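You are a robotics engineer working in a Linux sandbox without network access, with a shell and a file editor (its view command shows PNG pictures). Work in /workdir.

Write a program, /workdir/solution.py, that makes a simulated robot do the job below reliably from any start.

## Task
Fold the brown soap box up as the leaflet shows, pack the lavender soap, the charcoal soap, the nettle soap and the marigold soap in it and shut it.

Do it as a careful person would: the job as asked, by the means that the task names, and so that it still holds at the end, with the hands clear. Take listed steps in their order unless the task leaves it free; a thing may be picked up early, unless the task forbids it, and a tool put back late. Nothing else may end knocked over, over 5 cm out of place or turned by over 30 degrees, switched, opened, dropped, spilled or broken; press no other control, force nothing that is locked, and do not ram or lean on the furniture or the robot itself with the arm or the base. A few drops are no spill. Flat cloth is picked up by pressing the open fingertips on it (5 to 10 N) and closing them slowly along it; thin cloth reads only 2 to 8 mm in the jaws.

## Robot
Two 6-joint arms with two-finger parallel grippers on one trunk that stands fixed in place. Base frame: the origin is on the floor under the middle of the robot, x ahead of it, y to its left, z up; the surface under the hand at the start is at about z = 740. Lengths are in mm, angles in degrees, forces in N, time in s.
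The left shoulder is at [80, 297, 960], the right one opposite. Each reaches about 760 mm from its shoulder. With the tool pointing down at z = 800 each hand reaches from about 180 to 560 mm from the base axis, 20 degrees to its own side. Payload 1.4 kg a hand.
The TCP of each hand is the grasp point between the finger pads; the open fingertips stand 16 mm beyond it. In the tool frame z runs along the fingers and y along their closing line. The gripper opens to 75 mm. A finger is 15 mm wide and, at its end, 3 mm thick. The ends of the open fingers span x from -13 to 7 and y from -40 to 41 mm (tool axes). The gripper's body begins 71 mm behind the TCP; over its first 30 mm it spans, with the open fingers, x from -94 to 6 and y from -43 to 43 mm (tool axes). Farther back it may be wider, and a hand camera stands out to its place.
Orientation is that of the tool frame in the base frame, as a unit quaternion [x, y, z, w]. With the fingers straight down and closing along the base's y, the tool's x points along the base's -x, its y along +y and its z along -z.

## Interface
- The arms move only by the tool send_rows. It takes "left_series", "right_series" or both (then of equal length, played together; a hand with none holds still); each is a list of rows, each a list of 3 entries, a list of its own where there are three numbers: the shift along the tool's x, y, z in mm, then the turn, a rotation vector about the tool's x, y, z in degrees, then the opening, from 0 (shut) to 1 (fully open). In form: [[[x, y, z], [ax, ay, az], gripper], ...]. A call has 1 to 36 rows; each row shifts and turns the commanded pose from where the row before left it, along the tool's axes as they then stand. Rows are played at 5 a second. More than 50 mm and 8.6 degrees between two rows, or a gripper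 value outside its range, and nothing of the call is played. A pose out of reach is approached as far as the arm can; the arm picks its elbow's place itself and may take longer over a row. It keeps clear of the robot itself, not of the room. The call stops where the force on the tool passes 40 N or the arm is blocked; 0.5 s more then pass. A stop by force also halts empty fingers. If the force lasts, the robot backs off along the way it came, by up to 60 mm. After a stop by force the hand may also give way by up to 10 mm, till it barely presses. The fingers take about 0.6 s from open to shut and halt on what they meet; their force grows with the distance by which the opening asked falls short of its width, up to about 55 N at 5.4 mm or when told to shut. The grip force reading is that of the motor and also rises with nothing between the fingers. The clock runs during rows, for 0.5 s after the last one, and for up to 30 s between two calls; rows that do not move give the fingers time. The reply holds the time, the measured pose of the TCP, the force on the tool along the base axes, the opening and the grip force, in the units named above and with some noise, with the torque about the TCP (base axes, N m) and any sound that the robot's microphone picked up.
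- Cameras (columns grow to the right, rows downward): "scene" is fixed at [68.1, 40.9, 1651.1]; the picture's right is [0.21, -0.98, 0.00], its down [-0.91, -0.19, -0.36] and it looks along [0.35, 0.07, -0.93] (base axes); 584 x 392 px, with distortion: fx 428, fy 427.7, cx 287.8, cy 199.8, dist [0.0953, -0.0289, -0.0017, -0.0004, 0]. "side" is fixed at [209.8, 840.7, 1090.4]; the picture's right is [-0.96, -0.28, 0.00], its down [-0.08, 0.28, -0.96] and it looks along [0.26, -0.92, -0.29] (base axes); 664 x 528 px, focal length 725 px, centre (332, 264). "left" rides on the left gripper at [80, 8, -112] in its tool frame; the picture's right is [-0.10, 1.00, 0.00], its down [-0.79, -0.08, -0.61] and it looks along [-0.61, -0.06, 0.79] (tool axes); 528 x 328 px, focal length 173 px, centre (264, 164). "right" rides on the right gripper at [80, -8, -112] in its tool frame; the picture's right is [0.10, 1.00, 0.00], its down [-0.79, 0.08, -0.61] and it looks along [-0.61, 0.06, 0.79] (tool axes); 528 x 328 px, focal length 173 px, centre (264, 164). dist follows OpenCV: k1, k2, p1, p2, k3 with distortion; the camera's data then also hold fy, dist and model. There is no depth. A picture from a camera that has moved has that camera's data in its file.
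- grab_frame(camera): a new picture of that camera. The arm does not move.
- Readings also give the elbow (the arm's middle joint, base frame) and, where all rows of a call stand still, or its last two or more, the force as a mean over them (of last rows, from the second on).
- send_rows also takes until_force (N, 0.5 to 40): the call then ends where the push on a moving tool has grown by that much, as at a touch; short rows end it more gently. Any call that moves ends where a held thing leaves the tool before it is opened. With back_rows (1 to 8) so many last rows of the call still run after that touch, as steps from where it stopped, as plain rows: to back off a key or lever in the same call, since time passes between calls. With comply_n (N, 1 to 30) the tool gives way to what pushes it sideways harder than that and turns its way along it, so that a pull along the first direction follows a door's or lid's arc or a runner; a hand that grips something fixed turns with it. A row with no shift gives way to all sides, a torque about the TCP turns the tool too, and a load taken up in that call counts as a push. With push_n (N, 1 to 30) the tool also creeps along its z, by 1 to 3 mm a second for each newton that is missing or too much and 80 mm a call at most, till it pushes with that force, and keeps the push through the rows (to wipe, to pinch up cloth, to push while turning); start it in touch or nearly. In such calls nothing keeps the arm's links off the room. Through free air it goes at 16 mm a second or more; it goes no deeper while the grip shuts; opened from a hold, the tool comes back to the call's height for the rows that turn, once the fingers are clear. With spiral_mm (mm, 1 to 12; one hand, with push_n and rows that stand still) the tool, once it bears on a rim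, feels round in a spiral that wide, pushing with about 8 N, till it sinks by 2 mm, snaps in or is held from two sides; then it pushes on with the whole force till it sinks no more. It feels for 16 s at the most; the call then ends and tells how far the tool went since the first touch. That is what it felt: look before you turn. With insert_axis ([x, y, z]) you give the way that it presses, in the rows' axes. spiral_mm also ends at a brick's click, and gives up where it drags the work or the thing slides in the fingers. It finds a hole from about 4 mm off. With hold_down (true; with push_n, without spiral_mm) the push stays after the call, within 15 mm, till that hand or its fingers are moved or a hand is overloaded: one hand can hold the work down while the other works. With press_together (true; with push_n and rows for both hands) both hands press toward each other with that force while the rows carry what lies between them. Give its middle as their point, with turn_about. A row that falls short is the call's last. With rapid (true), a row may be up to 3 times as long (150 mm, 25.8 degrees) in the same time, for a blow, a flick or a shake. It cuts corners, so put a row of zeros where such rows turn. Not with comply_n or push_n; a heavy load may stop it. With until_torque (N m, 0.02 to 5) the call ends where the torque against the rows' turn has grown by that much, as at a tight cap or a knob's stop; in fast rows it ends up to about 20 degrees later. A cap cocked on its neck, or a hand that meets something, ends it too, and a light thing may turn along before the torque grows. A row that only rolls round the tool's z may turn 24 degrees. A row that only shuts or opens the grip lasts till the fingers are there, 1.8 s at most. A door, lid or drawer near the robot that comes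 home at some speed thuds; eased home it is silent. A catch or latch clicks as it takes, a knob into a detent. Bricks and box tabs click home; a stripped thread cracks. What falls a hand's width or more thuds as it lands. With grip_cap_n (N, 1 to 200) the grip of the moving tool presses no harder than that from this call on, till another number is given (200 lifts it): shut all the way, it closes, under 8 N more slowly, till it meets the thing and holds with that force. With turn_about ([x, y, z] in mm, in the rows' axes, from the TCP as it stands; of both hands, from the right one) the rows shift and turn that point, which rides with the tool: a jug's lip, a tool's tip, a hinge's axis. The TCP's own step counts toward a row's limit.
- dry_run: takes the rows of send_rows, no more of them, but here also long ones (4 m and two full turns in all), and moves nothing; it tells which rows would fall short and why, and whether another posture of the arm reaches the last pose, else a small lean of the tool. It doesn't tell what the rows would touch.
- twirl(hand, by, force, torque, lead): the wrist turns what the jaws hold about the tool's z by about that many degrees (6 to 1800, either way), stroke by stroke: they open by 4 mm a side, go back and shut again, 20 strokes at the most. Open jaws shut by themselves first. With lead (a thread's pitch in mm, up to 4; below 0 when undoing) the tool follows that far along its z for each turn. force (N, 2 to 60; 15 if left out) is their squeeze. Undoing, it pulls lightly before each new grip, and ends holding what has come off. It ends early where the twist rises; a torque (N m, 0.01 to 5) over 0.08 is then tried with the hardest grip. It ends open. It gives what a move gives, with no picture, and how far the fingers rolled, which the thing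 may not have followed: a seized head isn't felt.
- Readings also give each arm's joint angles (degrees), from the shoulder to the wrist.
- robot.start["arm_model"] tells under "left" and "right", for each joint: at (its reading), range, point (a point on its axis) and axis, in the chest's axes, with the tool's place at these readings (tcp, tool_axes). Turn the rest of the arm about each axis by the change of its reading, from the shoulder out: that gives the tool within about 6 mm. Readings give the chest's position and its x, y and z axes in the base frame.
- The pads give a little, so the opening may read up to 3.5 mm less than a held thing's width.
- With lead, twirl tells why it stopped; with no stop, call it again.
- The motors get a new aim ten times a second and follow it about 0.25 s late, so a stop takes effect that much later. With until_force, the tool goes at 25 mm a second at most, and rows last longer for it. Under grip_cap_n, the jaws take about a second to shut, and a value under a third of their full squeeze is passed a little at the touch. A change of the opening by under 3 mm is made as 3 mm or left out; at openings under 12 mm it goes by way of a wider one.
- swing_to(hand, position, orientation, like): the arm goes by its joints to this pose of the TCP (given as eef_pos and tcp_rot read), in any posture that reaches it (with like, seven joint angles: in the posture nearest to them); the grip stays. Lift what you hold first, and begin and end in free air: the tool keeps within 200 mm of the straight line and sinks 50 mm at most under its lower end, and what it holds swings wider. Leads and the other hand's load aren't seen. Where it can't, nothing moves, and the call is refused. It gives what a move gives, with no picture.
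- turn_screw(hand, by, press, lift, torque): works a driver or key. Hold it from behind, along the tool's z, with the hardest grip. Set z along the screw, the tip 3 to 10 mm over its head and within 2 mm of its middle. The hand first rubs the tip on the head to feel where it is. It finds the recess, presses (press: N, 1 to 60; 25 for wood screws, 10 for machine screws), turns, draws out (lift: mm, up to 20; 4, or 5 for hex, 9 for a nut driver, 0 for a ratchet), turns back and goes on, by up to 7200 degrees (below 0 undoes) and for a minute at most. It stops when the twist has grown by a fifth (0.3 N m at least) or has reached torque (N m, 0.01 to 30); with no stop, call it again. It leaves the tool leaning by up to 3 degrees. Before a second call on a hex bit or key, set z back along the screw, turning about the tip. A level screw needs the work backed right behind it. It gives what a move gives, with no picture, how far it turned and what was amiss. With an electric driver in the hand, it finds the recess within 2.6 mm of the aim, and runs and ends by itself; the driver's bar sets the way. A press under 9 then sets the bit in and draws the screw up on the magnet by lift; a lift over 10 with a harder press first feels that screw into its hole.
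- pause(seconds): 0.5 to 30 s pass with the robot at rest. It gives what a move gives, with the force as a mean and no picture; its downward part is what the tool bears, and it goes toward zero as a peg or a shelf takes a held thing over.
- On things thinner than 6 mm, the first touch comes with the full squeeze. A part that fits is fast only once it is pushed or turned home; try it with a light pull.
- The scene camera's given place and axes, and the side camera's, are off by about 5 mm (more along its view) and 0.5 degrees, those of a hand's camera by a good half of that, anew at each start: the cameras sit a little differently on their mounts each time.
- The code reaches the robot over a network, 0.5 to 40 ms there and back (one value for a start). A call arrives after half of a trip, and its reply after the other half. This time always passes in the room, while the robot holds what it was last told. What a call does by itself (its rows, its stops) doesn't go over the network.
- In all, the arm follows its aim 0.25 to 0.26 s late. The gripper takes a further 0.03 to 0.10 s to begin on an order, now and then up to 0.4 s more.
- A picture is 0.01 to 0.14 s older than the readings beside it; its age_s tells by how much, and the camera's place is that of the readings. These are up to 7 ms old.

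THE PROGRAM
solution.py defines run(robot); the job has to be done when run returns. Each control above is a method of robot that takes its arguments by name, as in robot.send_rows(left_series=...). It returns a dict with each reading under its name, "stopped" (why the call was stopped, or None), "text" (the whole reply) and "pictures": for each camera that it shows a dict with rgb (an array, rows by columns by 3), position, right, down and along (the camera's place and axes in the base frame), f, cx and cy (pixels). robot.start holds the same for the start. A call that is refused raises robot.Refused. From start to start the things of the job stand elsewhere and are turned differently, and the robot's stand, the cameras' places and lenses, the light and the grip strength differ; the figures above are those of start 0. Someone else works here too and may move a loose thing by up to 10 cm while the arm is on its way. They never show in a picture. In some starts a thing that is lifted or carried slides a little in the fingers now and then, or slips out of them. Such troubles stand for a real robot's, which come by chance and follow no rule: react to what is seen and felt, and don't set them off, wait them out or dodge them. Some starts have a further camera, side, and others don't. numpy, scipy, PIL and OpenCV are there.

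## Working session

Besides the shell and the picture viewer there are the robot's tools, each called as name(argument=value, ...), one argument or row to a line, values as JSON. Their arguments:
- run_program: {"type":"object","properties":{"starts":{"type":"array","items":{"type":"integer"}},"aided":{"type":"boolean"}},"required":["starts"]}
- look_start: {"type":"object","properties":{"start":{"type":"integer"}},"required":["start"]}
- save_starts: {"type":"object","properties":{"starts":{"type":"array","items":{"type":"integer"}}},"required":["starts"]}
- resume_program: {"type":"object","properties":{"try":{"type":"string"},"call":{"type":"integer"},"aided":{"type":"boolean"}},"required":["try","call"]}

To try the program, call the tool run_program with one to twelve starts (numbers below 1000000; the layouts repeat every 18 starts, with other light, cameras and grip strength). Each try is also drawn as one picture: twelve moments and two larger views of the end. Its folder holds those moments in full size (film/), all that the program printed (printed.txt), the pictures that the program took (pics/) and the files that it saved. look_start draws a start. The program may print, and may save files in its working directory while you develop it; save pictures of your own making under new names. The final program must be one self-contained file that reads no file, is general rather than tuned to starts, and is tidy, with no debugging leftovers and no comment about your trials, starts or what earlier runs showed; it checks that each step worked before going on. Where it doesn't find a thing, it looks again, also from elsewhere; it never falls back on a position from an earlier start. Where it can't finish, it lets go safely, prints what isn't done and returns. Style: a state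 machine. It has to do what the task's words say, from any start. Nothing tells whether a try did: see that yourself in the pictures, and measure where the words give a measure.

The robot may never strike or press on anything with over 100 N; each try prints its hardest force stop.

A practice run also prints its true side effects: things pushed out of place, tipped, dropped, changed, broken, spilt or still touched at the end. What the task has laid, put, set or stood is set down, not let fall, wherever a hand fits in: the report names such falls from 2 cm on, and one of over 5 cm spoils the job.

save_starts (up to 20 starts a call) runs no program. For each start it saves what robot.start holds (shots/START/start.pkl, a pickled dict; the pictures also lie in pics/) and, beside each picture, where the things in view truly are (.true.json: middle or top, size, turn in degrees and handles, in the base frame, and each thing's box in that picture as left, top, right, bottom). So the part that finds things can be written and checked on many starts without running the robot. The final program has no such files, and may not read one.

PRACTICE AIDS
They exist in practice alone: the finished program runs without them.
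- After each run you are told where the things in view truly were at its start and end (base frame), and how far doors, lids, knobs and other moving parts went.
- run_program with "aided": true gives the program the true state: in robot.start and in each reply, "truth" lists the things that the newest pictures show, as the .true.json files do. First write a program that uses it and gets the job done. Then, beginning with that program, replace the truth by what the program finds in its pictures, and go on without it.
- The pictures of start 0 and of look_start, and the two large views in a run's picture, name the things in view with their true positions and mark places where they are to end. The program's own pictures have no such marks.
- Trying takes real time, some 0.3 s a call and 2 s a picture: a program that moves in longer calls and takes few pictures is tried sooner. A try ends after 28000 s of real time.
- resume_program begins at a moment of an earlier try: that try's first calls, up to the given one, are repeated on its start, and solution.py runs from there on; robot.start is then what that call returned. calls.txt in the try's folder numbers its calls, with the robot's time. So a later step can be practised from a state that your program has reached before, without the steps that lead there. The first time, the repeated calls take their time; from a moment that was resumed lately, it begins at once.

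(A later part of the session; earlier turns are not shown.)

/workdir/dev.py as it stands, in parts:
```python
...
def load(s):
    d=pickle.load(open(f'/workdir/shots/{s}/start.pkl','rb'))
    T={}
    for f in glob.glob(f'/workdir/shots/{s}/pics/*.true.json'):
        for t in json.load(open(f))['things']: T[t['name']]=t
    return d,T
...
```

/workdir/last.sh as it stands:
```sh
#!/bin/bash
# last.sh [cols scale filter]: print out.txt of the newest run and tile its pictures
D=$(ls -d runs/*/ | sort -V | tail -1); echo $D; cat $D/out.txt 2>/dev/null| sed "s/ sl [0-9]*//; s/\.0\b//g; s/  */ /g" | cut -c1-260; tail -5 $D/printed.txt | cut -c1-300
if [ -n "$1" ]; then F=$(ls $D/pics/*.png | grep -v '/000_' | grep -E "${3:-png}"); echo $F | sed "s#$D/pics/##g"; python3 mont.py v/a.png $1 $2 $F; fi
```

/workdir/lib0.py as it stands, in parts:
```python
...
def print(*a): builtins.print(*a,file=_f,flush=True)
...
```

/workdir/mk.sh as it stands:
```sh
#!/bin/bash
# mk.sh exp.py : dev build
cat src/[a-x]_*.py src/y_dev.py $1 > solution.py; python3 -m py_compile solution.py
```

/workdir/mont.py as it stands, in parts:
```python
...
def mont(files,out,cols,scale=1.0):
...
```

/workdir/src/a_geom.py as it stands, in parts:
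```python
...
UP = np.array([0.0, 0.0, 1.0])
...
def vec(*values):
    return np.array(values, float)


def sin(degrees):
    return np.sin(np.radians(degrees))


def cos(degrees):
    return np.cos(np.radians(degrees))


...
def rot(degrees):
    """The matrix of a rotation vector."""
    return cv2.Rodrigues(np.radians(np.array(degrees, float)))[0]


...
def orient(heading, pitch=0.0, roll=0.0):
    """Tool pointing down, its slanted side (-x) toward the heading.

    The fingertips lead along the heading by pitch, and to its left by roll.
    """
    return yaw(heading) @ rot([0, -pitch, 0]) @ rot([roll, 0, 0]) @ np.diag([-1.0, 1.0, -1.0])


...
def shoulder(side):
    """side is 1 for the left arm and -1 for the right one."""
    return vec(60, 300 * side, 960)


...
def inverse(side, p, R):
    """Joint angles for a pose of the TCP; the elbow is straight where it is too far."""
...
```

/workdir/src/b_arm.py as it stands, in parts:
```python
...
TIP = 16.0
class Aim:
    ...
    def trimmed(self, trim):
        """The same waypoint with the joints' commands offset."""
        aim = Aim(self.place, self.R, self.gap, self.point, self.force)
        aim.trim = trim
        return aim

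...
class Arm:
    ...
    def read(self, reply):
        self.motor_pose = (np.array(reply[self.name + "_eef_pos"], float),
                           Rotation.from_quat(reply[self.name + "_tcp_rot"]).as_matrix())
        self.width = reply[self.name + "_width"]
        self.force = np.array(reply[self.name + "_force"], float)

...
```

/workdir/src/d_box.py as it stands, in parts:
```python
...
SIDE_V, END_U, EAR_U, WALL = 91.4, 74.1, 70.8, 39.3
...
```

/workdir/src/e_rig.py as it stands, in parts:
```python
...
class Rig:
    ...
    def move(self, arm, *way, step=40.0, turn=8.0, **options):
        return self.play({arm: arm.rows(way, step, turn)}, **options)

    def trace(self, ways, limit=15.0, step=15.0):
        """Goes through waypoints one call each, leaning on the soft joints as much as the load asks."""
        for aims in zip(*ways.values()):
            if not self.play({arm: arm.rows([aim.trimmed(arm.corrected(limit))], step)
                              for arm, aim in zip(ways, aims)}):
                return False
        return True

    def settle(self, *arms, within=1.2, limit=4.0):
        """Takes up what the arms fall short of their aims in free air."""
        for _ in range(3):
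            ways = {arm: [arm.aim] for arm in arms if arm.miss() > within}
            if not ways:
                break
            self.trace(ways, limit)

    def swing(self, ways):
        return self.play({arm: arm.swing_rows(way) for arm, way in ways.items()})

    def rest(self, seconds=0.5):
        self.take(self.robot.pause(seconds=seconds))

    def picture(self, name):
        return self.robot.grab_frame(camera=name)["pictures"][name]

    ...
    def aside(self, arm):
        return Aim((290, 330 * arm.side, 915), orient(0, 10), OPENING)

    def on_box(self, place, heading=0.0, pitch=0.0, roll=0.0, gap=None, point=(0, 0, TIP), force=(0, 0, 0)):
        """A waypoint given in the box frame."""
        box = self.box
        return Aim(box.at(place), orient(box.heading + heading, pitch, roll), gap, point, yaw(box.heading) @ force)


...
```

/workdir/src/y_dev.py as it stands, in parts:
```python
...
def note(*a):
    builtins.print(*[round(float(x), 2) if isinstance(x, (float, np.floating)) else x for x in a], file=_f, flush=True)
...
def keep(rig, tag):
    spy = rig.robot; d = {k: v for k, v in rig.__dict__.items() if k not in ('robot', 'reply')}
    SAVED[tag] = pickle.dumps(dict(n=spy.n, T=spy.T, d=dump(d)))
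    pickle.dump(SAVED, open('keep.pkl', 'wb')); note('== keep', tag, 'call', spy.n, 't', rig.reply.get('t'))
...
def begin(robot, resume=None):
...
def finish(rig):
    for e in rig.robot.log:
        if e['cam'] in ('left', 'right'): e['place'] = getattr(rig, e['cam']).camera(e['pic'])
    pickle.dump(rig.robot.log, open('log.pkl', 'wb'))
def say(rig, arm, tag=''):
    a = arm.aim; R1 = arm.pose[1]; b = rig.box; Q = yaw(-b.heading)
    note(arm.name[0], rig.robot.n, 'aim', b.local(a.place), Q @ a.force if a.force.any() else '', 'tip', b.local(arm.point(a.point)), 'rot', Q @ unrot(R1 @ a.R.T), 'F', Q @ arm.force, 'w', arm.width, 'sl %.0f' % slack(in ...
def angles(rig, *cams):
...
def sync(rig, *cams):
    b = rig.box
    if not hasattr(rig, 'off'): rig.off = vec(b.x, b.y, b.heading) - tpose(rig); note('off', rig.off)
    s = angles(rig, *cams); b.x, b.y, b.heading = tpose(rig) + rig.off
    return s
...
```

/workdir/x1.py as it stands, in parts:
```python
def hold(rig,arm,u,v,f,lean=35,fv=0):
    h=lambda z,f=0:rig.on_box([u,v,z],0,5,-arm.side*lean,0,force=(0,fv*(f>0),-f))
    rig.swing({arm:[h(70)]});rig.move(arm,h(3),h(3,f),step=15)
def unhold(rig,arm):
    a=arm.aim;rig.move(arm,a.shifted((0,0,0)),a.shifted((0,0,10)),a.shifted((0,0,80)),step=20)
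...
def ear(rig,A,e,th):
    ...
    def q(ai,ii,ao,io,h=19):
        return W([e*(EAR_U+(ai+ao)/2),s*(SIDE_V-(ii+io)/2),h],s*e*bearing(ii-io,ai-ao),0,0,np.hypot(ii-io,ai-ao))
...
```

View /workdir/start0/pics/000_scene.png

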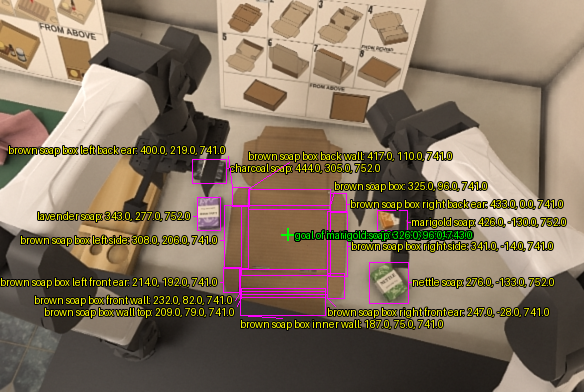

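```bash
cd /workdir; ls runs | tail -30; ls runs/027_start9 runs/027_start9/pics runs/027_start9/film; cat runs/027_start9/out.txt | cut -c1-220; cat shots/9/pics/000_scene.true.json | python3 -c "
import json,sys
d=json.load(sys.stdin)
for t in (d if isinstance(d,list) else d.get('things',d)): print(json.dumps(t)[:330])"
```

```text
002_start0
003_start0
004_start0
005_start0
006_start0
007_start0
008_start0
009_start0
010_start0
011_start0
012_start0
013_start17
013_start9
014_start17
014_start9
015_start17
016_start17
017_start17
018_start17
019_start17
020_start17
021_start17
022_start4
022_start9
023_start9
024_start9
025_start9
026_start9
027_start9
runs/027_start9:
calls.txt
film
film.png
keep.pkl
log.pkl
out.txt
pics
printed.txt
solution.py

runs/027_start9/film:
00_112s.png
01_120s.png
02_137s.png
03_147s.png
04_155s.png
05_164s.png
06_183s.png
07_194s.png
08_206s.png
09_217s.png
10_230s.png
11_236s.png

runs/027_start9/pics:
124_right.json
124_right.png
133_right.json
133_right.png
136_right.json
136_right.png
140_right.json
140_right.png
150_right.json
150_right.png
152_right.json
152_right.png
161_left.json
161_left.png
171_left.json
171_left.png
173_left.json
173_left.png
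177_left.json
177_left.png
184_left.json
184_left.png
186_left.json
186_left.png
193_right.json
193_right.png
196_scene.json
196_scene.png
205_right.json
205_right.png
207_right.json
207_right.png
209_right.json
209_right.png
211_right.json
211_right.png
r 101 aim [-76.5 -58.9  17. ]  tip [-84.3 -62.7  14.2] rot [-0.7  1.3  4.2] F [ 1.1  0.7 -1. ] w 6.0 sl 0 [LBE=-1 LFE=-1 LS=69 RFE=69 RS=83 box=374,34,741/4/0]
r 107 aim [-43.8 -80.9  19. ]  tip [-73.3 -86.2  27.9] rot [-1.   6.4  0.8] F [-7.6 -1.3  8.2] w 28.0 sl 52 
[IW=0 RFE=95 RS=95 WT=0 box=383,36,741/7/0]
rest [box=384,36,741/8/0]
r 115 aim [ 76.5 -58.9  17. ]  tip [ 78.2 -61.9  14.6] rot [-0.4 -0.4 -0.6] F [5.8 3.7 0.1] w 5.0 sl 15 [RBE=78 RS=80 box=385,34,741/8/0]
r 121 aim [ 43.8 -80.9  19. ]  tip [ 46.9 -87.2  19.7] rot [-1.2 -0.4  0.3] F [-5.2 -8.2  1.6] w 29.2 sl 25 
[LS=68 RBE=8 RFE=55 RS=92 box=372,32,741/0/0]
rest [RBE=30 RS=67 box=371,32,741/-1/0]
l 133 aim [-76.5  58.9  17. ]  tip [-80.3  63.6  15.3] rot [ 0.7  1.2 -0.2] F [-4.5  2.2  1.4] w 6.0 sl 9 [LFE=74 LS=84]
l 139 aim [-43.8  80.9  19. ]  tip [-71.3  84.9  28.5] rot [ 0.4  5.7 -0.6] F [-7.9  1.8  9.7] w 29.2 sl 49 
[LFE=172 LS=90 box=375,31,741/-3/0]
rest [LFE=91 LS=69]
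   ! 146 stopped in row 11 (left hand): the held thing left the tool; the commanded pose is now the measured one ['stopped in row 11 (left hand): the held thing left the tool; the commanded pose is now the measured one']
l 147 aim [90.6 66.4 29.5]  tip [90.6 66.4 29.5] rot [0. 0. 0.] F [-6.7  3.  -1.9] w 6.0 sl 23 [LBE=64 LS=78 L=-0 box=375,30,742/-4/0]
l 151 aim [43.8 80.9 19. ]  tip [43.2 80.4 20.3] rot [-0.1  0.   0. ] F [ 4.5 -1.6  1.6] w 29.5 sl 29 
[BW=-0 FW=1 LBE=34 LFE=90 LS=69 L=0 box=334,-11,741/0/0]
rest []
l 159 aim [25. 35.  3.] [ 4.3 -2.6 -8. ] tip [54.9 26.4  7.7] rot [-1.5 -6.3  1. ] F [-4.9  1.6  2.1] w 0.0 sl 72 drag
r 159 aim [ 25. -65.   3.] [ 4.3 -2.6 -8. ] tip [ 66.3 -63.4  14.7] rot [ 1.4 -7.9 -2.4] F [-0.8 -0.   0.4] w 0.0 sl 58 drag
[BW=0 FW=0 RFE=54 box=346,-20,741/0/0]
[]
== keep ears call 164 t 217.6
   ! 168 None ["right hand out of reach, approached as far as the arm can: row 7 (row 7: the arm would meet the robot's body; short by 6.0 mm and 0.0 degrees)"]
   ! 169 None ["right hand out of reach, approached as far as the arm can: row 1 (row 1: the arm would meet the robot's body; short by 6.0 mm and 1.0 degrees)"]
r 169 aim [-125.8  -80.1   32.3]  tip [-125.8  -80.1   32.3] rot [0. 0. 0.] F [-1.1 -3.   1.8] w 0.0 sl 28 push
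r 171 aim [-134.7  -89.    35. ] [ 3.  12.   5.2] tip [-84.6 -10.3  75.3] rot [17.6 -8.9  0.5] F [ 0.1  0.  -1.9] w 0.0 sl 37 [RFE=55 box=346,-21,741/0/0]
r 173 aim [-109.1  -89.    60.6] [ 3.5 12.   2. ] tip [-61.6 -17.4  94.9] rot [16.  -9.7  0.2] F [-0.8  0.8  0.1] w 0.0 sl 44 []
r 175 aim [-76.5 -89.   70. ] [ 3.  10.   0.1] tip [-37.9 -33.6  95.5] rot [12.2 -7.7  0.1] F [-2.2 -1.6 -0.2] w 0.0 sl 50 []
rest []
== keep front1 call 178 t 236.3
{"name": "brown soap box", "centre": [374.0, 34.0, 741.0], "size": [183.0, 148.0, 3.0], "yaw": -86.0, "tilt": 0, "foot_top_z": [740.0, 743.0], "box": [252, 202, 334, 271]}
{"name": "lavender soap", "centre": [606.0, 240.0, 752.0], "size": [68.0, 46.0, 24.0], "yaw": -57.0, "tilt": 0, "foot_top_z": [740.0, 764.0], "box": [232, 122, 260, 146]}
{"name": "brown soap box inside", "top": [376.0, 34.0, 743.0], "size": [156.0, 111.0], "yaw": -86.0}
{"name": "charcoal soap", "centre": [328.0, 259.0, 752.0], "size": [68.0, 46.0, 24.0], "yaw": 31.0, "tilt": 0, "foot_top_z": [740.0, 764.0], "box": [196, 227, 217, 242]}
{"name": "nettle soap", "centre": [359.0, -174.0, 752.0], "size": [68.0, 46.0, 24.0], "yaw": 147.0, "tilt": 0, "foot_top_z": [740.0, 764.0], "box": [354, 261, 380, 280]}
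{"name": "marigold soap", "centre": [561.0, -206.0, 752.0], "size": [68.0, 46.0, 24.0], "yaw": 85.0, "tilt": 0, "foot_top_z": [740.0, 764.0], "box": [388, 182, 418, 208]}
{"name": "brown soap box right front ear", "centre": [287.0, -84.0, 741.0], "handles": [[269.0, -81.0, 741.0]], "moves": "turns", "axis": [-0.07, 1.0, 0.0], "pivot": [311.0, -83.0, 741.0], "now": 0.0, "shut_open": [90.0, 0.0], "box": [320, 270, 337, 292]}
{"name": "brown soap box right side", "centre": [382.0, -77.0, 741.0], "moves": "turns", "axis": [-1.0, -0.07, 0.0], "pivot": [380.0, -57.0, 741.0], "now": 0.0, "shut_open": [90.0, 0.0], "box": [323, 218, 346, 274]}
{"name": "brown soap box left front ear", "centre": [271.0, 138.0, 741.0], "handles": [[254.0, 128.0, 741.0]], "moves": "turns", "axis": [-0.07, 1.0, 0.0], "pivot": [295.0, 140.0, 741.0], "now": 0.0, "shut_open": [90.0, 0.0], "box": [236, 252, 252, 274]}
{"name": "brown soap box front wall", "centre": [280.0, 27.0, 741.0], "moves": "turns", "axis": [-0.07, 1.0, 0.0], "pivot": [300.0, 28.0, 741.0], "now": -0.0, "shut_open": [90.0, 0.0], "box": [248, 256, 323, 287]}
{"name": "brown soap box wall top", "centre": [258.0, 25.0, 741.0], "moves": "turns", "axis": [-0.07, 1.0, 0.0], "pivot": [261.0, 26.0, 741.0], "now": -0.0, "shut_open": [90.0, 0.0], "box": [250, 271, 318, 289]}
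{"name": "brown soap box left side", "centre": [366.0, 145.0, 741.0], "moves": "turns", "axis": [1.0, 0.07, 0.0], "pivot": [367.0, 125.0, 741.0], "now": 0.0, "shut_open": [90.0, 0.0], "box": [238, 202, 266, 255]}
{"name": "brown soap box inner wall", "centre": [235.0, 24.0, 741.0], "handles": [[224.0, 23.0, 741.0]], "moves": "turns", "axis": [-0.07, 1.0, 0.0], "pivot": [254.0, 25.0, 741.0], "now": -0.0, "shut_open": [90.0, 0.0], "box": [247, 274, 318, 303]}
{"name": "brown soap box right back ear", "centre": [475.0, -70.0, 741.0], "handles": [[491.0, -65.0, 741.0]], "moves": "turns", "axis": [0.07, -1.0, 0.0], "pivot": [452.0, -73.0, 741.0], "now": 0.0, "shut_open": [90.0, 0.0], "box": [335, 201, 348, 218]}
{"name": "brown soap box back wall", "centre": [467.0, 41.0, 741.0], "moves": "turns", "axis": [0.07, -1.0, 0.0], "pivot": [448.0, 39.0, 741.0], "now": -0.0, "shut_open": [90.0, 0.0], "box": [266, 188, 337, 217]}
{"name": "brown soap box left back ear", "centre": [459.0, 151.0, 741.0], "handles": [[475.0, 144.0, 741.0]], "moves": "turns", "axis": [0.07, -1.0, 0.0], "pivot": [436.0, 150.0, 741.0], "now": 0.0, "shut_open": [90.0, 0.0], "box": [258, 184, 268, 203]}
```

```bash
cd /workdir; python3 mont.py v/a.png 3 0.9 runs/027_start9/pics/{124,133,140,150,171,186}_*.png; cat mont.py; cat runs/025_start9/solution.py | sed -n '/^def ear/,$p'; cat runs/025_start9/out.txt | tail -22 | cut -c1-220
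```

```text
import sys,cv2,numpy as np
def mont(files,out,cols,scale=1.0):
    ims=[cv2.imread(f) if isinstance(f,str) else f for f in files]
    ims=[cv2.resize(i,None,fx=scale,fy=scale,interpolation=cv2.INTER_CUBIC if scale>1 else cv2.INTER_AREA) for i in ims]
    h=max(i.shape[0] for i in ims); w=max(i.shape[1] for i in ims)
    rows=(len(ims)+cols-1)//cols
    M=np.zeros((rows*h,cols*w,3),np.uint8)
    for k,i in enumerate(ims):
        M[(k//cols)*h:(k//cols)*h+i.shape[0],(k%cols)*w:(k%cols)*w+i.shape[1]]=i
    cv2.imwrite(out,M)
if __name__=='__main__':
    mont(sys.argv[4:],sys.argv[1],int(sys.argv[2]),float(sys.argv[3]))
def ear(rig,A,e,th):
    s=A.side;W=rig.on_box
    a=vec(0,s*cos(th),sin(th));n=vec(0,-s*sin(th),cos(th));U=vec(e,0,0)
    def p(along,inner,outer,h=20):
        return W(vec(0,s*SIDE_V,1.3)+U*(EAR_U+along)+a*h+n*(inner+outer)/2,0,0,-s*(90-th)*0.6,inner-outer)
    def tw(ph,gap,h=16,up=90):
        a=vec(0,s*cos(up),sin(up))
        return W(vec(e*EAR_U,s*SIDE_V,1.3)+a*min(h,28)+UP*max(h-28,0)+33*vec(e*cos(ph),-s*sin(ph),0),-s*e*ph,0,0,gap)
    rig.move(A,tw(0,36,70,th),tw(0,36,16,th),step=20);rig.move(A,tw(0,0),tw(0,0));say(rig,A,angles(rig,A.name))
    rig.move(A,tw(25,0),tw(50,0),tw(75,0));say(rig,A,angles(rig,A.name))
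    rig.move(A,tw(40,0),tw(40,20),tw(40,20),tw(40,20,65),step=20);note('rest',sync(rig,A.name))
    rig.move(A,p(42,14,-10,70),p(42,14,-10),step=20)
    rig.move(A,p(28,24,-10),p(8,28,-10),p(-10,28,-8),p(-24,24,-8),step=8);say(rig,A,angles(rig,A.name))
    rig.move(A,p(-24,2,2),p(-24,2,2));say(rig,A,angles(rig,A.name))
    rig.move(A,p(-24,16,-12),p(-24,16,-12),p(-24,16,-12,70),step=15);note('rest',sync(rig,A.name))

def run(robot):
    rig=begin(robot,('014_start9','survey'));L,R=rig.arms;W=rig.on_box;b=rig.box
    note(sync(rig,'scene'))
    side(rig,R,L);side(rig,L,R)
    rig.rest();keep(rig,'sides')
    hold(rig,L,0,30,10,40)
    rig.swing({R:[W([-100,-130,90],0,0,12,0)]})
    ear(rig,R,-1,ang(rig,'right side'));ear(rig,R,1,ang(rig,'right side'))
    rig.picture('scene')
    finish(rig)
  F 7 ph 60.66 r 34.48
rest lside=29.5 rside=66.8 box [374.0, 33.0, 741.0] 4.0 0
l 81 aim [  0.  113.5  17.4] [-0.  -3.5  3.6] tip [  0.9 108.4  17.4] rot [-1.9  0.  -0.2] F [ 5.   1.  -8.1] w 0.0 sl 56 
l 82 aim [ -0.  108.4  22.7] [ 0.  -4.3  2.5] tip [  0.7 108.   21.3] rot [ 0.6 -0.5 -0.1] F [-3.8  4.  -3.1] w 0.0 sl 58 
l 85 aim [ 0.  95.4 28.3] [ 0. -5.  0.] tip [ 0.7 95.9 29.2] rot [-0.2 -0.5 -0. ] F [-7.3  6.3 -2.1] w 0.0 sl 48 lside=87.6 rside=66.8 box [374.0, 33.0, 741.0] 4.0 0
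l 87 aim [ 0.  82.3 27. ] [-0.  -4.4 -2.3] tip [ 0.4 86.9 29.5] rot [0.7 0.  0.2] F [-5.9  9.3  5. ] w 0.0 sl 44 
l 90 aim [ 0.  73.3 21.7] [ 0.  -3.2 -3.8] tip [ 0.2 74.6 22.8] rot [ 0.3 -0.3 -0.4] F [-0.8  4.4  6.4] w 0.0 sl 46 lbackear=-1.3 lfronear=-1.3 lside=135.0 rside=66.8 box [374.0, 33.0, 741.0] 4.0 0
rest lbackear=-1.4 lfronear=-1.4 lside=68.9 rside=66.8 box [374.0, 34.0, 741.0] 4.0 0
== keep sides call 94 t 113.4
r 100 aim [-103.8  -91.4   17.3]  tip [-106.3  -93.3   20.9] rot [-0.1  0.3 -0.1] F [-1.1 -1.6 -0.1] w 2.0 sl 55 lbackear=-1.4 lfronear=-1.4 lside=68.8 rfronear=0.6 rside=90.2 box [374.0, 33.0, 741.0] 4.0 0
r 102 aim [-79.3 -59.5  17.3]  tip [-80.5 -60.6  20.7] rot [-0.3  0.3  0.4] F [1.5 2.1 3.8] w 2.0 sl 2 lbackear=-1.4 lfronear=-1.4 lside=68.8 rfronear=74.9 rside=90.5 box [374.0, 33.0, 741.0] 4.0 0
rest lbackear=-1.4 lfronear=-1.4 lside=68.8 rfronear=35.4 rside=66.9 box [374.0, 33.0, 741.0] 4.0 0
r 107 aim [-46.8 -91.9  22.8]  tip [-52.3 -89.6  25.3] rot [0.6 1.3 0.1] F [-7.4 -2.   2.4] w 32.2 sl 59 lbackear=-1.4 lfronear=-1.4 lside=68.8 rfronear=140.4 rside=68.6 box [374.0, 33.0, 741.0] 4.0 0
r 109 aim [-46.8 -97.4  20.5]  tip [-51.1 -96.4  24. ] rot [0.3 1.  0.7] F [-0.5  0.4  0.6] w 6.5 sl 60 lbackear=-1.4 lfronear=-1.4 lside=68.8 rfronear=172.1 rside=76.0 box [374.0, 33.0, 741.0] 4.0 0
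rest lbackear=-1.4 lfronear=-1.4 lside=68.8 rfronear=89.0 rside=59.4 box [374.0, 33.0, 741.0] 4.0 0
r 114 aim [103.8 -91.4  17.3]  tip [104.  -93.7  21.1] rot [ 0.6  0.1 -0.2] F [-4.6 -2.8  0.9] w 2.0 sl 9 fronwall=0.6 lbackear=-1.4 lfronear=-1.4 lside=68.8 rbackear=-0.6 rside=89.5 box [375.0, 31.0, 741.0] 5.0 0
   ! 115 None ["right hand out of reach, approached as far as the arm can: row 8 (row 8: the arm can't take that pose from this posture; short by 12.0 mm and 2.0 degrees)"]
r 116 aim [ 90.  -71.   32.7]  tip [ 90.  -71.   32.7] rot [0. 0. 0.] F [-0.2 -2.2  3. ] w 2.0 sl -6 fronwall=0.6 lbackear=-1.4 lfronear=-1.4 lside=68.8 rbackear=47.5 rside=90.1 box [374.0, 31.0, 741.0] 4.0 0
rest fronwall=0.6 lbackear=-1.4 lfronear=-1.4 lside=68.7 rbackear=43.4 rfronear=88.6 rside=77.3 box [371.0, 30.0, 741.0] 1.0 0
r 121 aim [ 46.8 -94.7  22.6]  tip [ 46.2 -97.2  16.8] rot [-0.4  0.2  0. ] F [ 4.   1.2 -1.4] w 32.0 sl 51 fronwall=0.6 lbackear=-1.4 lfronear=-1.4 lside=68.7 rbackear=153.4 rfronear=88.6 rside=62.3 box [371.0, 30.0, 74
r 123 aim [ 46.8 -99.9  19.5]  tip [ 44.  -96.3  16.1] rot [ 0.6  0.5 -0.2] F [ 2.1  1.8 -0.5] w 6.5 sl 51 fronwall=0.5 lbackear=-1.4 lfronear=-1.4 lside=68.7 rbackear=172.1 rfronear=88.6 rside=71.2 box [371.0, 29.0, 741
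rest fronwall=0.5 lbackear=-1.4 lfronear=-1.3 lside=68.7 rbackear=90.9 rfronear=88.6 rside=58.2 box [371.0, 29.0, 741.0] 1.0 0
```

View /workdir/v/a.png

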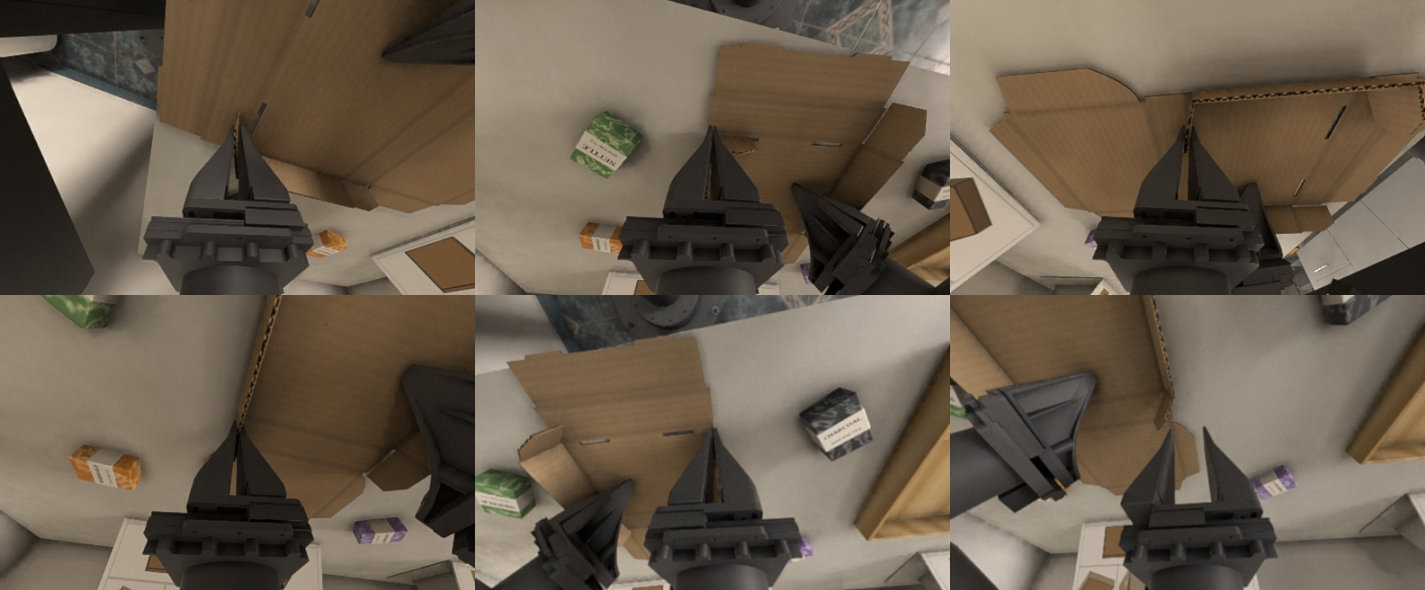

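```bash
cd /workdir
ls shots/*/pics | grep -c side.png; for i in $(seq 0 17); do ls shots/$i/pics | grep -q side.png && echo -n "$i "; done; echo
cat > t8.py <<'E'
exec(open('src/a_geom.py').read())
def need(side,place,R,point=vec(0,0,16)):
    out=place-shoulder(side);axis=np.cross(out,UP)/np.hypot(out[0],out[1])
    for lean in np.arange(0,60,1.):
        Q=rot(axis*lean)@R;q=inverse(side,place-Q@point,Q)
        if q[3]<81 and q[2]>32:break
    return lean,q
for cx in (320,350,380,400):
    s=-1
    print(cx,'back',[(ph,)+(lambda l,q:(int(l),int(q[5])))(*need(s,vec(cx+70.8+33*cos(ph),-91+33*sin(ph),757),orient(ph))) for ph in (0,45,90,130,150)],'front',[(ph,)+(lambda l,q:(int(l),int(q[5])))(*need(s,vec(cx-70.8-33*cos(ph),-91+33*sin(ph),757),orient(-ph))) for ph in (0,60,75,90)])
E
python3 t8.py; cat runs/022_start9/out.txt | cut -c1-200 | head -40
```

```text
18
0 1 2 3 4 5 6 7 8 9 10 11 12 13 14 15 16 17 
320 back [(0, 0, 27), (45, 0, -10), (90, 0, -49), (130, 0, -86), (150, 0, -106)] front [(0, 0, 46), (60, 0, 105), (75, 0, 120), (90, 0, 136)]
350 back [(0, 0, 25), (45, 0, -12), (90, 0, -51), (130, 0, -89), (150, 0, -109)] front [(0, 0, 42), (60, 0, 101), (75, 0, 116), (90, 0, 132)]
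380 back [(0, 0, 24), (45, 0, -14), (90, 0, -53), (130, 0, -91), (150, 0, -112)] front [(0, 0, 38), (60, 0, 98), (75, 0, 113), (90, 0, 128)]
400 back [(0, 1, 23), (45, 2, -15), (90, 0, -55), (130, 0, -93), (150, 0, -114)] front [(0, 0, 36), (60, 0, 95), (75, 0, 111), (90, 0, 126)]
(0, 0, 0) [172, 172, 172]
(90, 0, 0) [204, 190, 172]
(0, 0, 45) [265, 256, 172]
(0, 30, 0) [322, 322, 186]
(90, 0, -30) [261, 251, 190]
(30, 0, 45) [204, 190, 172]
(45, 30, 0) [275, 275, 186]
(120, 40, 0) [200, 186, 172]
```

```bash
cd /workdir; python3 - <<'E'
s=open('x1.py').read()
s=s[:s.index('def ear(')]
s+='''def ear(rig,A,e,top):
    s=A.side;W=rig.on_box
    def tw(ph,gap,h=16,out=0):
        return W(vec(e*EAR_U,s*(SIDE_V+out),h)+33*vec(e*cos(ph),-s*sin(ph),0),-s*e*ph,0,0,gap)
    rig.move(A,tw(0,40,70,8),tw(0,40,16,8),step=20);rig.settle(A,within=2);rig.move(A,tw(0,0,16,1),tw(0,0,16,1))
    rig.move(A,*[tw(ph,0,16,1) for ph in np.linspace(0,top,7)[1:]]);say(rig,A,angles(rig,A.name))
    back=0.535*top
    rig.move(A,tw((top+back)/2,0,16,1),tw(back,0,16,1),tw(back,22,16,3),tw(back,22,16,3),tw(back,22,70,6),step=20);note('rest',sync(rig,A.name))
def ears(rig,A,H):
    hold(rig,H,0,H.side*35,15,35)
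    rig.swing({A:[rig.on_box([-100,A.side*100,90],0,0,0,40)]})
    ear(rig,A,-1,72);ear(rig,A,1,135)
    unhold(rig,H)
def front(rig,A,H):
    W=rig.on_box;s=A.side;v0=s*22
    hold(rig,H,0,-s*50,22,35)
    def p(th,d=0,N=0,T=0,z=0,gap=44):
        a=vec(-cos(th),0,sin(th));n=vec(sin(th),0,cos(th))
        return W(vec(-END_U,v0,z)+(83.4+d)*a,-s*90,8,s*5*max(0,1-th/45),gap,(0,-s*gap/2,TIP),-N*a+T*n)
    rig.swing({A:[p(0,10,z=90)]})
    rig.move(A,p(0,10,z=15),p(0,8,T=-3),step=12);say(rig,A,'down')
    rig.move(A,p(0,0,11,-3),step=12);say(rig,A,'push')
    rig.move(A,p(2,0,11,1),p(12,0,11,4),p(24,0,10,6,-2),p(36,0,8,6,-5),step=12);say(rig,A,angles(rig,A.name,'side'))
    rig.move(A,p(50,0,5,4,-9),p(65,0,3,3,-14),p(80,0,1,3,-20),step=12);say(rig,A,angles(rig,A.name,'side'))
def crease(rig,A,r,low,lean):
    W=rig.on_box;s=A.side;v0=s*22
    def q(ph,gap,lean=0,up=2):
        return W(vec(-END_U-r*cos(ph),v0,1.3+r*sin(ph)+up),-s*90,8,-s*lean,gap)
    rig.move(A,q(85,12),step=12);rig.settle(A,limit=6);say(rig,A)
    rig.move(A,q(85,0).trimmed(A.aim.trim),q(85,0).trimmed(A.aim.trim));say(rig,A,angles(rig,A.name,'side'))
    for ph in np.arange(73,low-1,-12):
        rig.trace({A:[q(ph,0,lean*min(1,(85-ph)/36))]},14);say(rig,A,angles(rig,A.name))
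    rig.picture('side')
    return q
'''
open('x1.py','w').write(s)
E
cat > e9.py <<'E'

def run(robot):
    rig=begin(robot,('025_start9','sides'));L,R=rig.arms;W=rig.on_box;b=rig.box
    ears(rig,R,L);ears(rig,L,R)
    rig.swing({a:[rig.aside(a)] for a in rig.arms});note(sync(rig,'scene','side'))
    rig.rest();keep(rig,'ears')
    front(rig,R,L)
    rig.rest();keep(rig,'front')
    q=crease(rig,R,46.2,25,0)
    finish(rig)
E
cat x1.py e9.py > e.py; ./mk.sh e.py; python3 - <<'E'
exec(open('/workdir/src/a_geom.py').read())
for r in (5,-5): print(r,orient(90,0,r)[:,2].round(2),orient(90,0,r)[:,1].round(2))
E
```

```text
5 [-0.09  0.   -1.  ] [-1.    0.    0.09]
-5 [ 0.09 -0.   -1.  ] [-1.    0.   -0.09]
```

resume_program(
  try="025_start9",
  call=94,
  aided=true,
)

```text
start 9: the program ran to its end; ended at 202 s after 71 calls; force stops 0; side effects: soap box is still touched; picture: runs/028_start9/film.png
truly, at the start (base frame, mm): brown soap box middle [374.0, 34.0, 741.0], turned -86.0 degrees; lavender soap middle [606.0, 240.0, 752.0], turned -57.0 degrees; brown soap box inside top [376.0, 34.0, 743.0], turned -86.0 degrees; charcoal soap middle [328.0, 259.0, 752.0], turned 31.0 degrees; nettle soap middle [359.0, -174.0, 752.0], turned 147.0 degrees; marigold soap middle [561.0, -206.0, 752.0], turned 85.0 degrees; brown soap box right front ear middle [287.0, -84.0, 741.0], turned to 0.0 degrees (shut 90.0, open 0.0); brown soap box right side middle [382.0, -77.0, 741.0], turned to 0.0 degrees (shut 90.0, open 0.0); brown soap box left front ear middle [271.0, 138.0, 741.0], turned to 0.0 degrees (shut 90.0, open 0.0); brown soap box front wall middle [280.0, 27.0, 741.0], turned to -0.0 degrees (shut 90.0, open 0.0); brown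 soap box wall top middle [258.0, 25.0, 741.0], turned to -0.0 degrees (shut 90.0, open 0.0); brown soap box left side middle [366.0, 145.0, 741.0], turned to 0.0 degrees (shut 90.0, open 0.0); brown soap box inner wall middle [235.0, 24.0, 741.0], turned to -0.0 degrees (shut 90.0, open 0.0); brown soap box right back ear middle [475.0, -70.0, 741.0], turned to 0.0 degrees (shut 90.0, open 0.0); brown soap box back wall middle [467.0, 41.0, 741.0], turned to -0.0 degrees (shut 90.0, open 0.0); brown soap box left back ear middle [459.0, 151.0, 741.0], turned to 0.0 degrees (shut 90.0, open 0.0)
truly, at the end (base frame, mm): brown soap box middle [375.0, 33.0, 741.0], turned -85.0 degrees; lavender soap middle [606.0, 240.0, 752.0], turned -57.0 degrees; brown soap box inside top [377.0, 33.0, 743.0], turned -85.0 degrees; charcoal soap middle [328.0, 259.0, 752.0], turned 31.0 degrees; nettle soap middle [359.0, -174.0, 752.0], turned 147.0 degrees; marigold soap middle [561.0, -206.0, 752.0], turned 85.0 degrees; brown soap box left side middle [367.0, 131.0, 760.0], turned to 68.6 degrees (shut 90.0, open 0.0); brown soap box wall top middle [259.0, 23.0, 742.0], turned to -0.0 degrees (shut 90.0, open 0.0); brown soap box front wall middle [282.0, 25.0, 742.0], turned to 0.4 degrees (shut 90.0, open 0.0); brown soap box inner wall middle [237.0, 21.0, 742.0], turned to 0.1 degrees (shut 90.0, open 0.0); brown soap box right front ear middle [292.0, -61.0, 765.0], turned to 34.2 degrees (shut 90.0, open 0.0); brown soap box left back ear middle [448.0, 119.0, 767.0], turned to 67.5 degrees (shut 90.0, open 0.0); brown soap box left front ear middle [278.0, 111.0, 764.0], turned to 33.8 degrees (shut 90.0, open 0.0); brown soap box back wall middle [469.0, 41.0,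 742.0], turned to 0.3 degrees (shut 90.0, open 0.0); brown soap box right side middle [384.0, -66.0, 760.0], turned to 66.4 degrees (shut 90.0, open 0.0); brown soap box right back ear middle [461.0, -41.0, 767.0], turned to 67.7 degrees (shut 90.0, open 0.0)
truly, parts that move: brown soap box right front ear turns from 90 (shut) to 0 (open) degrees: 0 at the start, 0 to 72.3 on the way, 34.2 at the end; brown soap box right side turns from 90 (shut) to 0 (open) degrees: 0 at the start, 0 to 91.2 on the way, 66.4 at the end; brown soap box left front ear turns from 90 (shut) to 0 (open) degrees: 0 at the start, -1.4 to 71.7 on the way, 33.8 at the end; brown soap box front wall turns from 90 (shut) to 0 (open) degrees: -0 at the start, -0 to 0.5 on the way, 0.4 at the end; brown soap box wall top turns from 90 (shut) to 0 (open) degrees: -0 at the start, -0 to -0 on the way, -0 at the end; brown soap box left side turns from 90 (shut) to 0 (open) degrees: 0 at the start, 0 to 90.3 on the way, 68.6 at the end; brown soap box inner wall turns from 90 (shut) to 0 (open) degrees: -0 at the start, -0 to 0.1 on the way, 0.1 at the end; brown soap box right back ear turns from 90 (shut) to 0 (open) degrees: 0 at the start, -0.5 to 134.6 on the way, 67.7 at the end
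```

```bash
cd /workdir; ./last.sh
```

```text
runs/028_start9/
r 102 aim [-81. -61. 16.] tip [-81.9 -62.2 16.7] rot [-0.3 -0.2 0.3] F [6.3 3.2 0.9] w 2 [LBE=-1 LFE=-1 LS=69 RFE=72 RS=90 box=374,33,741/5/0]
rest [RFE=34 RS=67 box=374,32,741/4/0]
r 108 aim [ 47.5 -69.1 16. ] tip [ 45.4 -68.3 17.8] rot [-0.2 0.4 -0.5] F [4. 2.4 1.6] w 2 [RBE=135 RS=91 box=373,31,741/4/0]
rest [RBE=68 RS=66]
l 119 aim [-81. 61. 16.] tip [-81.4 63. 16.9] rot [ 0. 0.2 -0.4] F [-2.6 1.4 1. ] w 2 [LFE=72 LS=90 box=373,32,741/4/0]
rest [LFE=34 LS=69]
l 128 aim [47.5 69.1 16. ] tip [48.5 69.9 18.4] rot [ 0.1 -0.1 0.5] F [ 5.3 -3.9 -0.2] w 2 [LBE=134 LS=90 box=373,33,741/4/0]
rest [LBE=68 LS=69]
[]
== keep ears call 135 t 177.8
r 139 aim [-165.5 -22. 0. ] [ 0. 0. -3.] tip [-169.5 -24.8 0.9] rot [-0.5 0.5 -0.1] F [0.2 0.1 4.3] w 44.5 down
r 140 aim [-157.5 -22. 0. ] [11. -0. -3.] tip [-152.7 -23.8 0.6] rot [-0.3 -1.6 -0.8] F [-13.4 -5.1 1.1] w 45.2 push
r 143 aim [-141.6 -22. 44. ] [10. -0. 0.2] tip [-81.4 -3.2 58.7] rot [ 3.5 -12.7 -1.5] F [ 4.6 4.9 -0.8] w 44.5 [IW=0 box=375,33,741/5/0]
r 146 aim [-88.6 -22. 62.1] [ 3.1 -0. -0.5] tip [-68.6 -17.1 65. ] rot [ 1.3 -4.3 -0.5] F [-4.5 -5.6 0.2] w 44.5 []
== keep front call 147 t 194
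r 151 aim [-78.1 -22. 49.3] tip [-77.5 -20.9 49.3] rot [ 0.2 -0. 0.1] F [1. 1.1 0.2] w 11.5 
r 154 aim [-78.1 -22. 49.3] tip [-77.5 -21.2 48.7] rot [0.1 0.1 0.1] F [-0.3 -1.2 0.7] w 0 []
r 156 aim [-87.6 -22. 47.5] tip [-89. -24. 43.2] rot [-0.6 0.5 0. ] F [-1.8 -3.6 -0.3] w 0 []
r 158 aim [-96.5 -22. 43.7] tip [-96.8 -19.3 45.3] rot [ 0.2 -0.1 0.2] F [ 4.2 3.8 -1.4] w 0 []
r 160 aim [-104.4 -22. 38.2] tip [-104.4 -22.2 38.9] rot [ 0.2 0.1 -0.2] F [ 3.4 3.3 -1. ] w 0 []
r 162 aim [-111. -22. 31.1] tip [-112.4 -21.4 32.2] rot [ 0. -0.1 0.1] F [1.5 1. 0.3] w 0 []
r 164 aim [-116. -22. 22.8] tip [-114.2 -20.7 24.7] rot [ 0.5 -0.3 -0. ] F [ 0.5 -0.3 1.7] w 0 []
```

```bash
cd /workdir; ls runs/028_start9/pics/*.png | sed 's#.*/##' | tr '\n' ' '; ls runs/028_start9/film; python3 - <<'E'
import cv2,glob
from mont import mont
f=sorted(glob.glob('runs/028_start9/pics/*_side.png'))[0]; g=sorted(glob.glob('runs/028_start9/film/*.png'))
print([cv2.imread(x).shape for x in g[:1]])
mont([f,g[8],g[9]],'v/a.png',3,0.8)
E
```

```text
126_right.png 128_right.png 133_right.png 136_right.png 146_left.png 149_left.png 157_left.png 159_left.png 162_scene.png 163_side.png 172_right.png 173_side.png 175_right.png 176_side.png 184_right.png 185_side.png 187_right.png 189_right.png 191_right.png 193_right.png 195_right.png 196_side.png 00_112s.png
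01_119s.png
02_125s.png
03_132s.png
04_140s.png
05_147s.png
06_158s.png
07_169s.png
08_177s.png
09_188s.png
10_198s.png
11_202s.png
[(400, 640, 3)]
```

View /workdir/v/a.png

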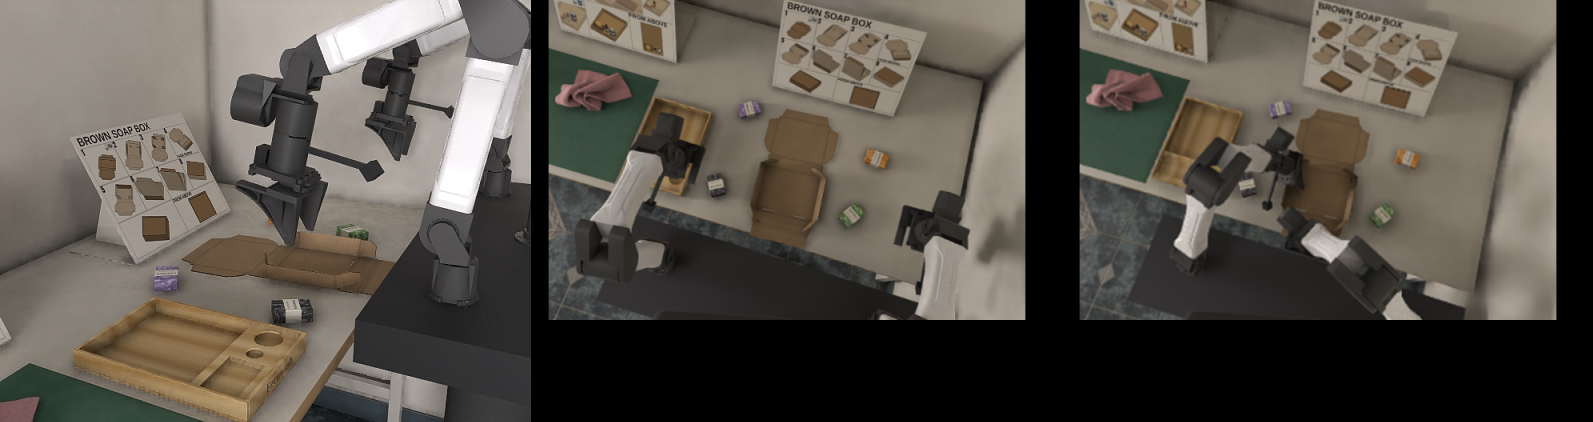

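```bash
cd /workdir; grep -h -E "down|push" runs/025_start9/out.txt | cut -c1-160; python3 - <<'E'
s=open('x1.py').read()
s=s.replace("""rig.move(A,p(0,0,11,-3),step=12);say(rig,A,'push')
    rig.move(A,p(2,0,11,1),p(12,0,11,4),""","""rig.picture(A.name);rig.move(A,p(0,0,11,-3),step=12);say(rig,A,'push');rig.picture(A.name)
    rig.move(A,p(2,0,11,1));say(rig,A,angles(rig,A.name))
    rig.move(A,p(6,0,11,2));say(rig,A,angles(rig,A.name))
    rig.move(A,p(12,0,11,4));say(rig,A,angles(rig,A.name));return
    rig.move(A,""")
open('x2.py','w').write(s)
E
cat > e9.py <<'E'

def run(robot):
    rig=begin(robot,('028_start9','ears'));L,R=rig.arms;W=rig.on_box;b=rig.box
    front(rig,R,L)
    finish(rig)
E
cat x2.py e9.py > e.py; ./mk.sh e.py
```

```text
r 40 aim [ -15.  -138.7    0. ] [ 0.  0. -3.] tip [ -16.5 -138.6    0.9] rot [-0.1  0.   0.1] F [4.3 1.3 4. ] w 75.0 sl 52 down
r 41 aim [ -15.  -130.7    0. ] [ 0. 15. -3.] tip [ -16.2 -125.1    1.3] rot [1.4 0.2 0.1] F [ -1.  -15.4   5. ] w 75.0 sl 61 push
l 69 aim [-15.  138.7   0. ] [ 0.  0. -3.] tip [-16.3 138.6   2.1] rot [-0.5 -0.   0.1] F [-1.8  0.6  6.5] w 75.0 sl 51 down
l 70 aim [-15.  130.7   0. ] [ -0. -15.  -3.] tip [-15.9 125.6   2.6] rot [-1.7  0.2 -0.3] F [ 2.7 12.5  2.3] w 75.0 sl 60 push
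```

resume_program(
  try="028_start9",
  call=135,
  aided=true,
)

```text
start 9: the program ran to its end; ended at 192 s after 13 calls; force stops 0; side effects: soap box is still touched; picture: runs/029_start9/film.png
truly, at the start (base frame, mm): brown soap box middle [374.0, 34.0, 741.0], turned -86.0 degrees; lavender soap middle [606.0, 240.0, 752.0], turned -57.0 degrees; brown soap box inside top [376.0, 34.0, 743.0], turned -86.0 degrees; charcoal soap middle [328.0, 259.0, 752.0], turned 31.0 degrees; nettle soap middle [359.0, -174.0, 752.0], turned 147.0 degrees; marigold soap middle [561.0, -206.0, 752.0], turned 85.0 degrees; brown soap box right front ear middle [287.0, -84.0, 741.0], turned to 0.0 degrees (shut 90.0, open 0.0); brown soap box right side middle [382.0, -77.0, 741.0], turned to 0.0 degrees (shut 90.0, open 0.0); brown soap box left front ear middle [271.0, 138.0, 741.0], turned to 0.0 degrees (shut 90.0, open 0.0); brown soap box front wall middle [280.0, 27.0, 741.0], turned to -0.0 degrees (shut 90.0, open 0.0); brown soap box wall top middle [258.0, 25.0, 741.0], turned to -0.0 degrees (shut 90.0, open 0.0); brown soap box left side middle [366.0, 145.0, 741.0], turned to 0.0 degrees (shut 90.0, open 0.0); brown soap box inner wall middle [235.0, 24.0, 741.0], turned to -0.0 degrees (shut 90.0, open 0.0); brown soap box right back ear middle [475.0, -70.0, 741.0], turned to 0.0 degrees (shut 90.0, open 0.0); brown soap box back wall middle [467.0, 41.0, 741.0], turned to -0.0 degrees (shut 90.0, open 0.0); brown soap box left back ear middle [459.0, 151.0, 741.0], turned to 0.0 degrees (shut 90.0, open 0.0)
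truly, at the end (base frame, mm): brown soap box middle [375.0, 33.0, 741.0], turned -85.0 degrees; lavender soap middle [606.0, 240.0, 752.0], turned -57.0 degrees; brown soap box inside top [377.0, 33.0, 743.0], turned -85.0 degrees; charcoal soap middle [328.0, 259.0, 752.0], turned 31.0 degrees; nettle soap middle [359.0, -174.0, 752.0], turned 147.0 degrees; marigold soap middle [561.0, -206.0, 752.0], turned 85.0 degrees; brown soap box left side middle [367.0, 131.0, 760.0], turned to 68.6 degrees (shut 90.0, open 0.0); brown soap box front wall middle [281.0, 26.0, 742.0], turned to 0.5 degrees (shut 90.0, open 0.0); brown soap box wall top middle [259.0, 24.0, 742.0], turned to -0.0 degrees (shut 90.0, open 0.0); brown soap box inner wall middle [236.0, 22.0, 742.0], turned to 0.1 degrees (shut 90.0, open 0.0); brown soap box left back ear middle [448.0, 119.0, 767.0], turned to 67.5 degrees (shut 90.0, open 0.0); brown soap box right front ear middle [292.0, -61.0, 765.0], turned to 34.2 degrees (shut 90.0, open 0.0); brown soap box left front ear middle [278.0, 112.0, 764.0], turned to 33.8 degrees (shut 90.0, open 0.0); brown soap box back wall middle [468.0, 41.0, 741.0], turned to 0.1 degrees (shut 90.0, open 0.0); brown soap box right side middle [383.0, -66.0, 760.0], turned to 66.4 degrees (shut 90.0, open 0.0); brown soap box right back ear middle [460.0, -41.0, 767.0], turned to 67.7 degrees (shut 90.0, open 0.0)
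truly, parts that move: brown soap box right front ear turns from 90 (shut) to 0 (open) degrees: 0 at the start, 0 to 72.3 on the way, 34.2 at the end; brown soap box right side turns from 90 (shut) to 0 (open) degrees: 0 at the start, 0 to 91.2 on the way, 66.4 at the end; brown soap box left front ear turns from 90 (shut) to 0 (open) degrees: 0 at the start, -1.4 to 71.7 on the way, 33.8 at the end; brown soap box front wall turns from 90 (shut) to 0 (open) degrees: -0 at the start, -0 to 0.5 on the way, 0.5 at the end; brown soap box wall top turns from 90 (shut) to 0 (open) degrees: -0 at the start, -0 to -0 on the way, -0 at the end; brown soap box left side turns from 90 (shut) to 0 (open) degrees: 0 at the start, 0 to 90.3 on the way, 68.6 at the end; brown soap box inner wall turns from 90 (shut) to 0 (open) degrees: -0 at the start, -0 to 0.1 on the way, 0.1 at the end; brown soap box right back ear turns from 90 (shut) to 0 (open) degrees: 0 at the start, -0.5 to 134.6 on the way, 67.7 at the end
```

```bash
cd /workdir; ./last.sh; python3 - <<'E'
import cv2,glob
from mont import mont
g=sorted(glob.glob('runs/029_start9/pics/*_right.png'))
mont([cv2.imread(x)[40:230,130:400] for x in g[-5:-1]],'v/a.png',2,2.2)
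E
```

```text
runs/029_start9/
r 139 aim [-165.5 -22. 0. ] [ 0. 0. -3.] tip [-169.6 -24.8 1. ] rot [-0.6 0.5 -0.1] F [-1.3 -1.7 4.2] w 44.5 down
r 141 aim [-157.5 -22. 0. ] [11. -0. -3.] tip [-152.6 -22.9 1. ] rot [-0. -1.5 -0.8] F [-7.8 2.8 -0.2] w 45.2 push
r 144 aim [-157.4 -22. 2.9] [11. 0. 0.6] tip [-152.9 -22.8 1.9] rot [ 0.1 -1.2 -0.8] F [-7.9 1.6 -7.5] w 45.2 [LBE=68 LFE=34 LS=69 RBE=68 RFE=34 RS=66 box=373,33,741/4/0]
r 146 aim [-157. -22. 8.7] [11.1 0. 0.8] tip [-152.7 -22.7 3.6] rot [ 0.1 -1.2 -1. ] F [-11.3 -2.4 -7.5] w 45.5 []
r 148 aim [-155.7 -22. 17.3] [11.6 -0. 1.6] tip [-96.7 -4.3 37.8] rot [ 3.8 -11.9 -2.9] F [0.3 0.8 0.3] w 44.5 [box=375,33,741/5/0]
```

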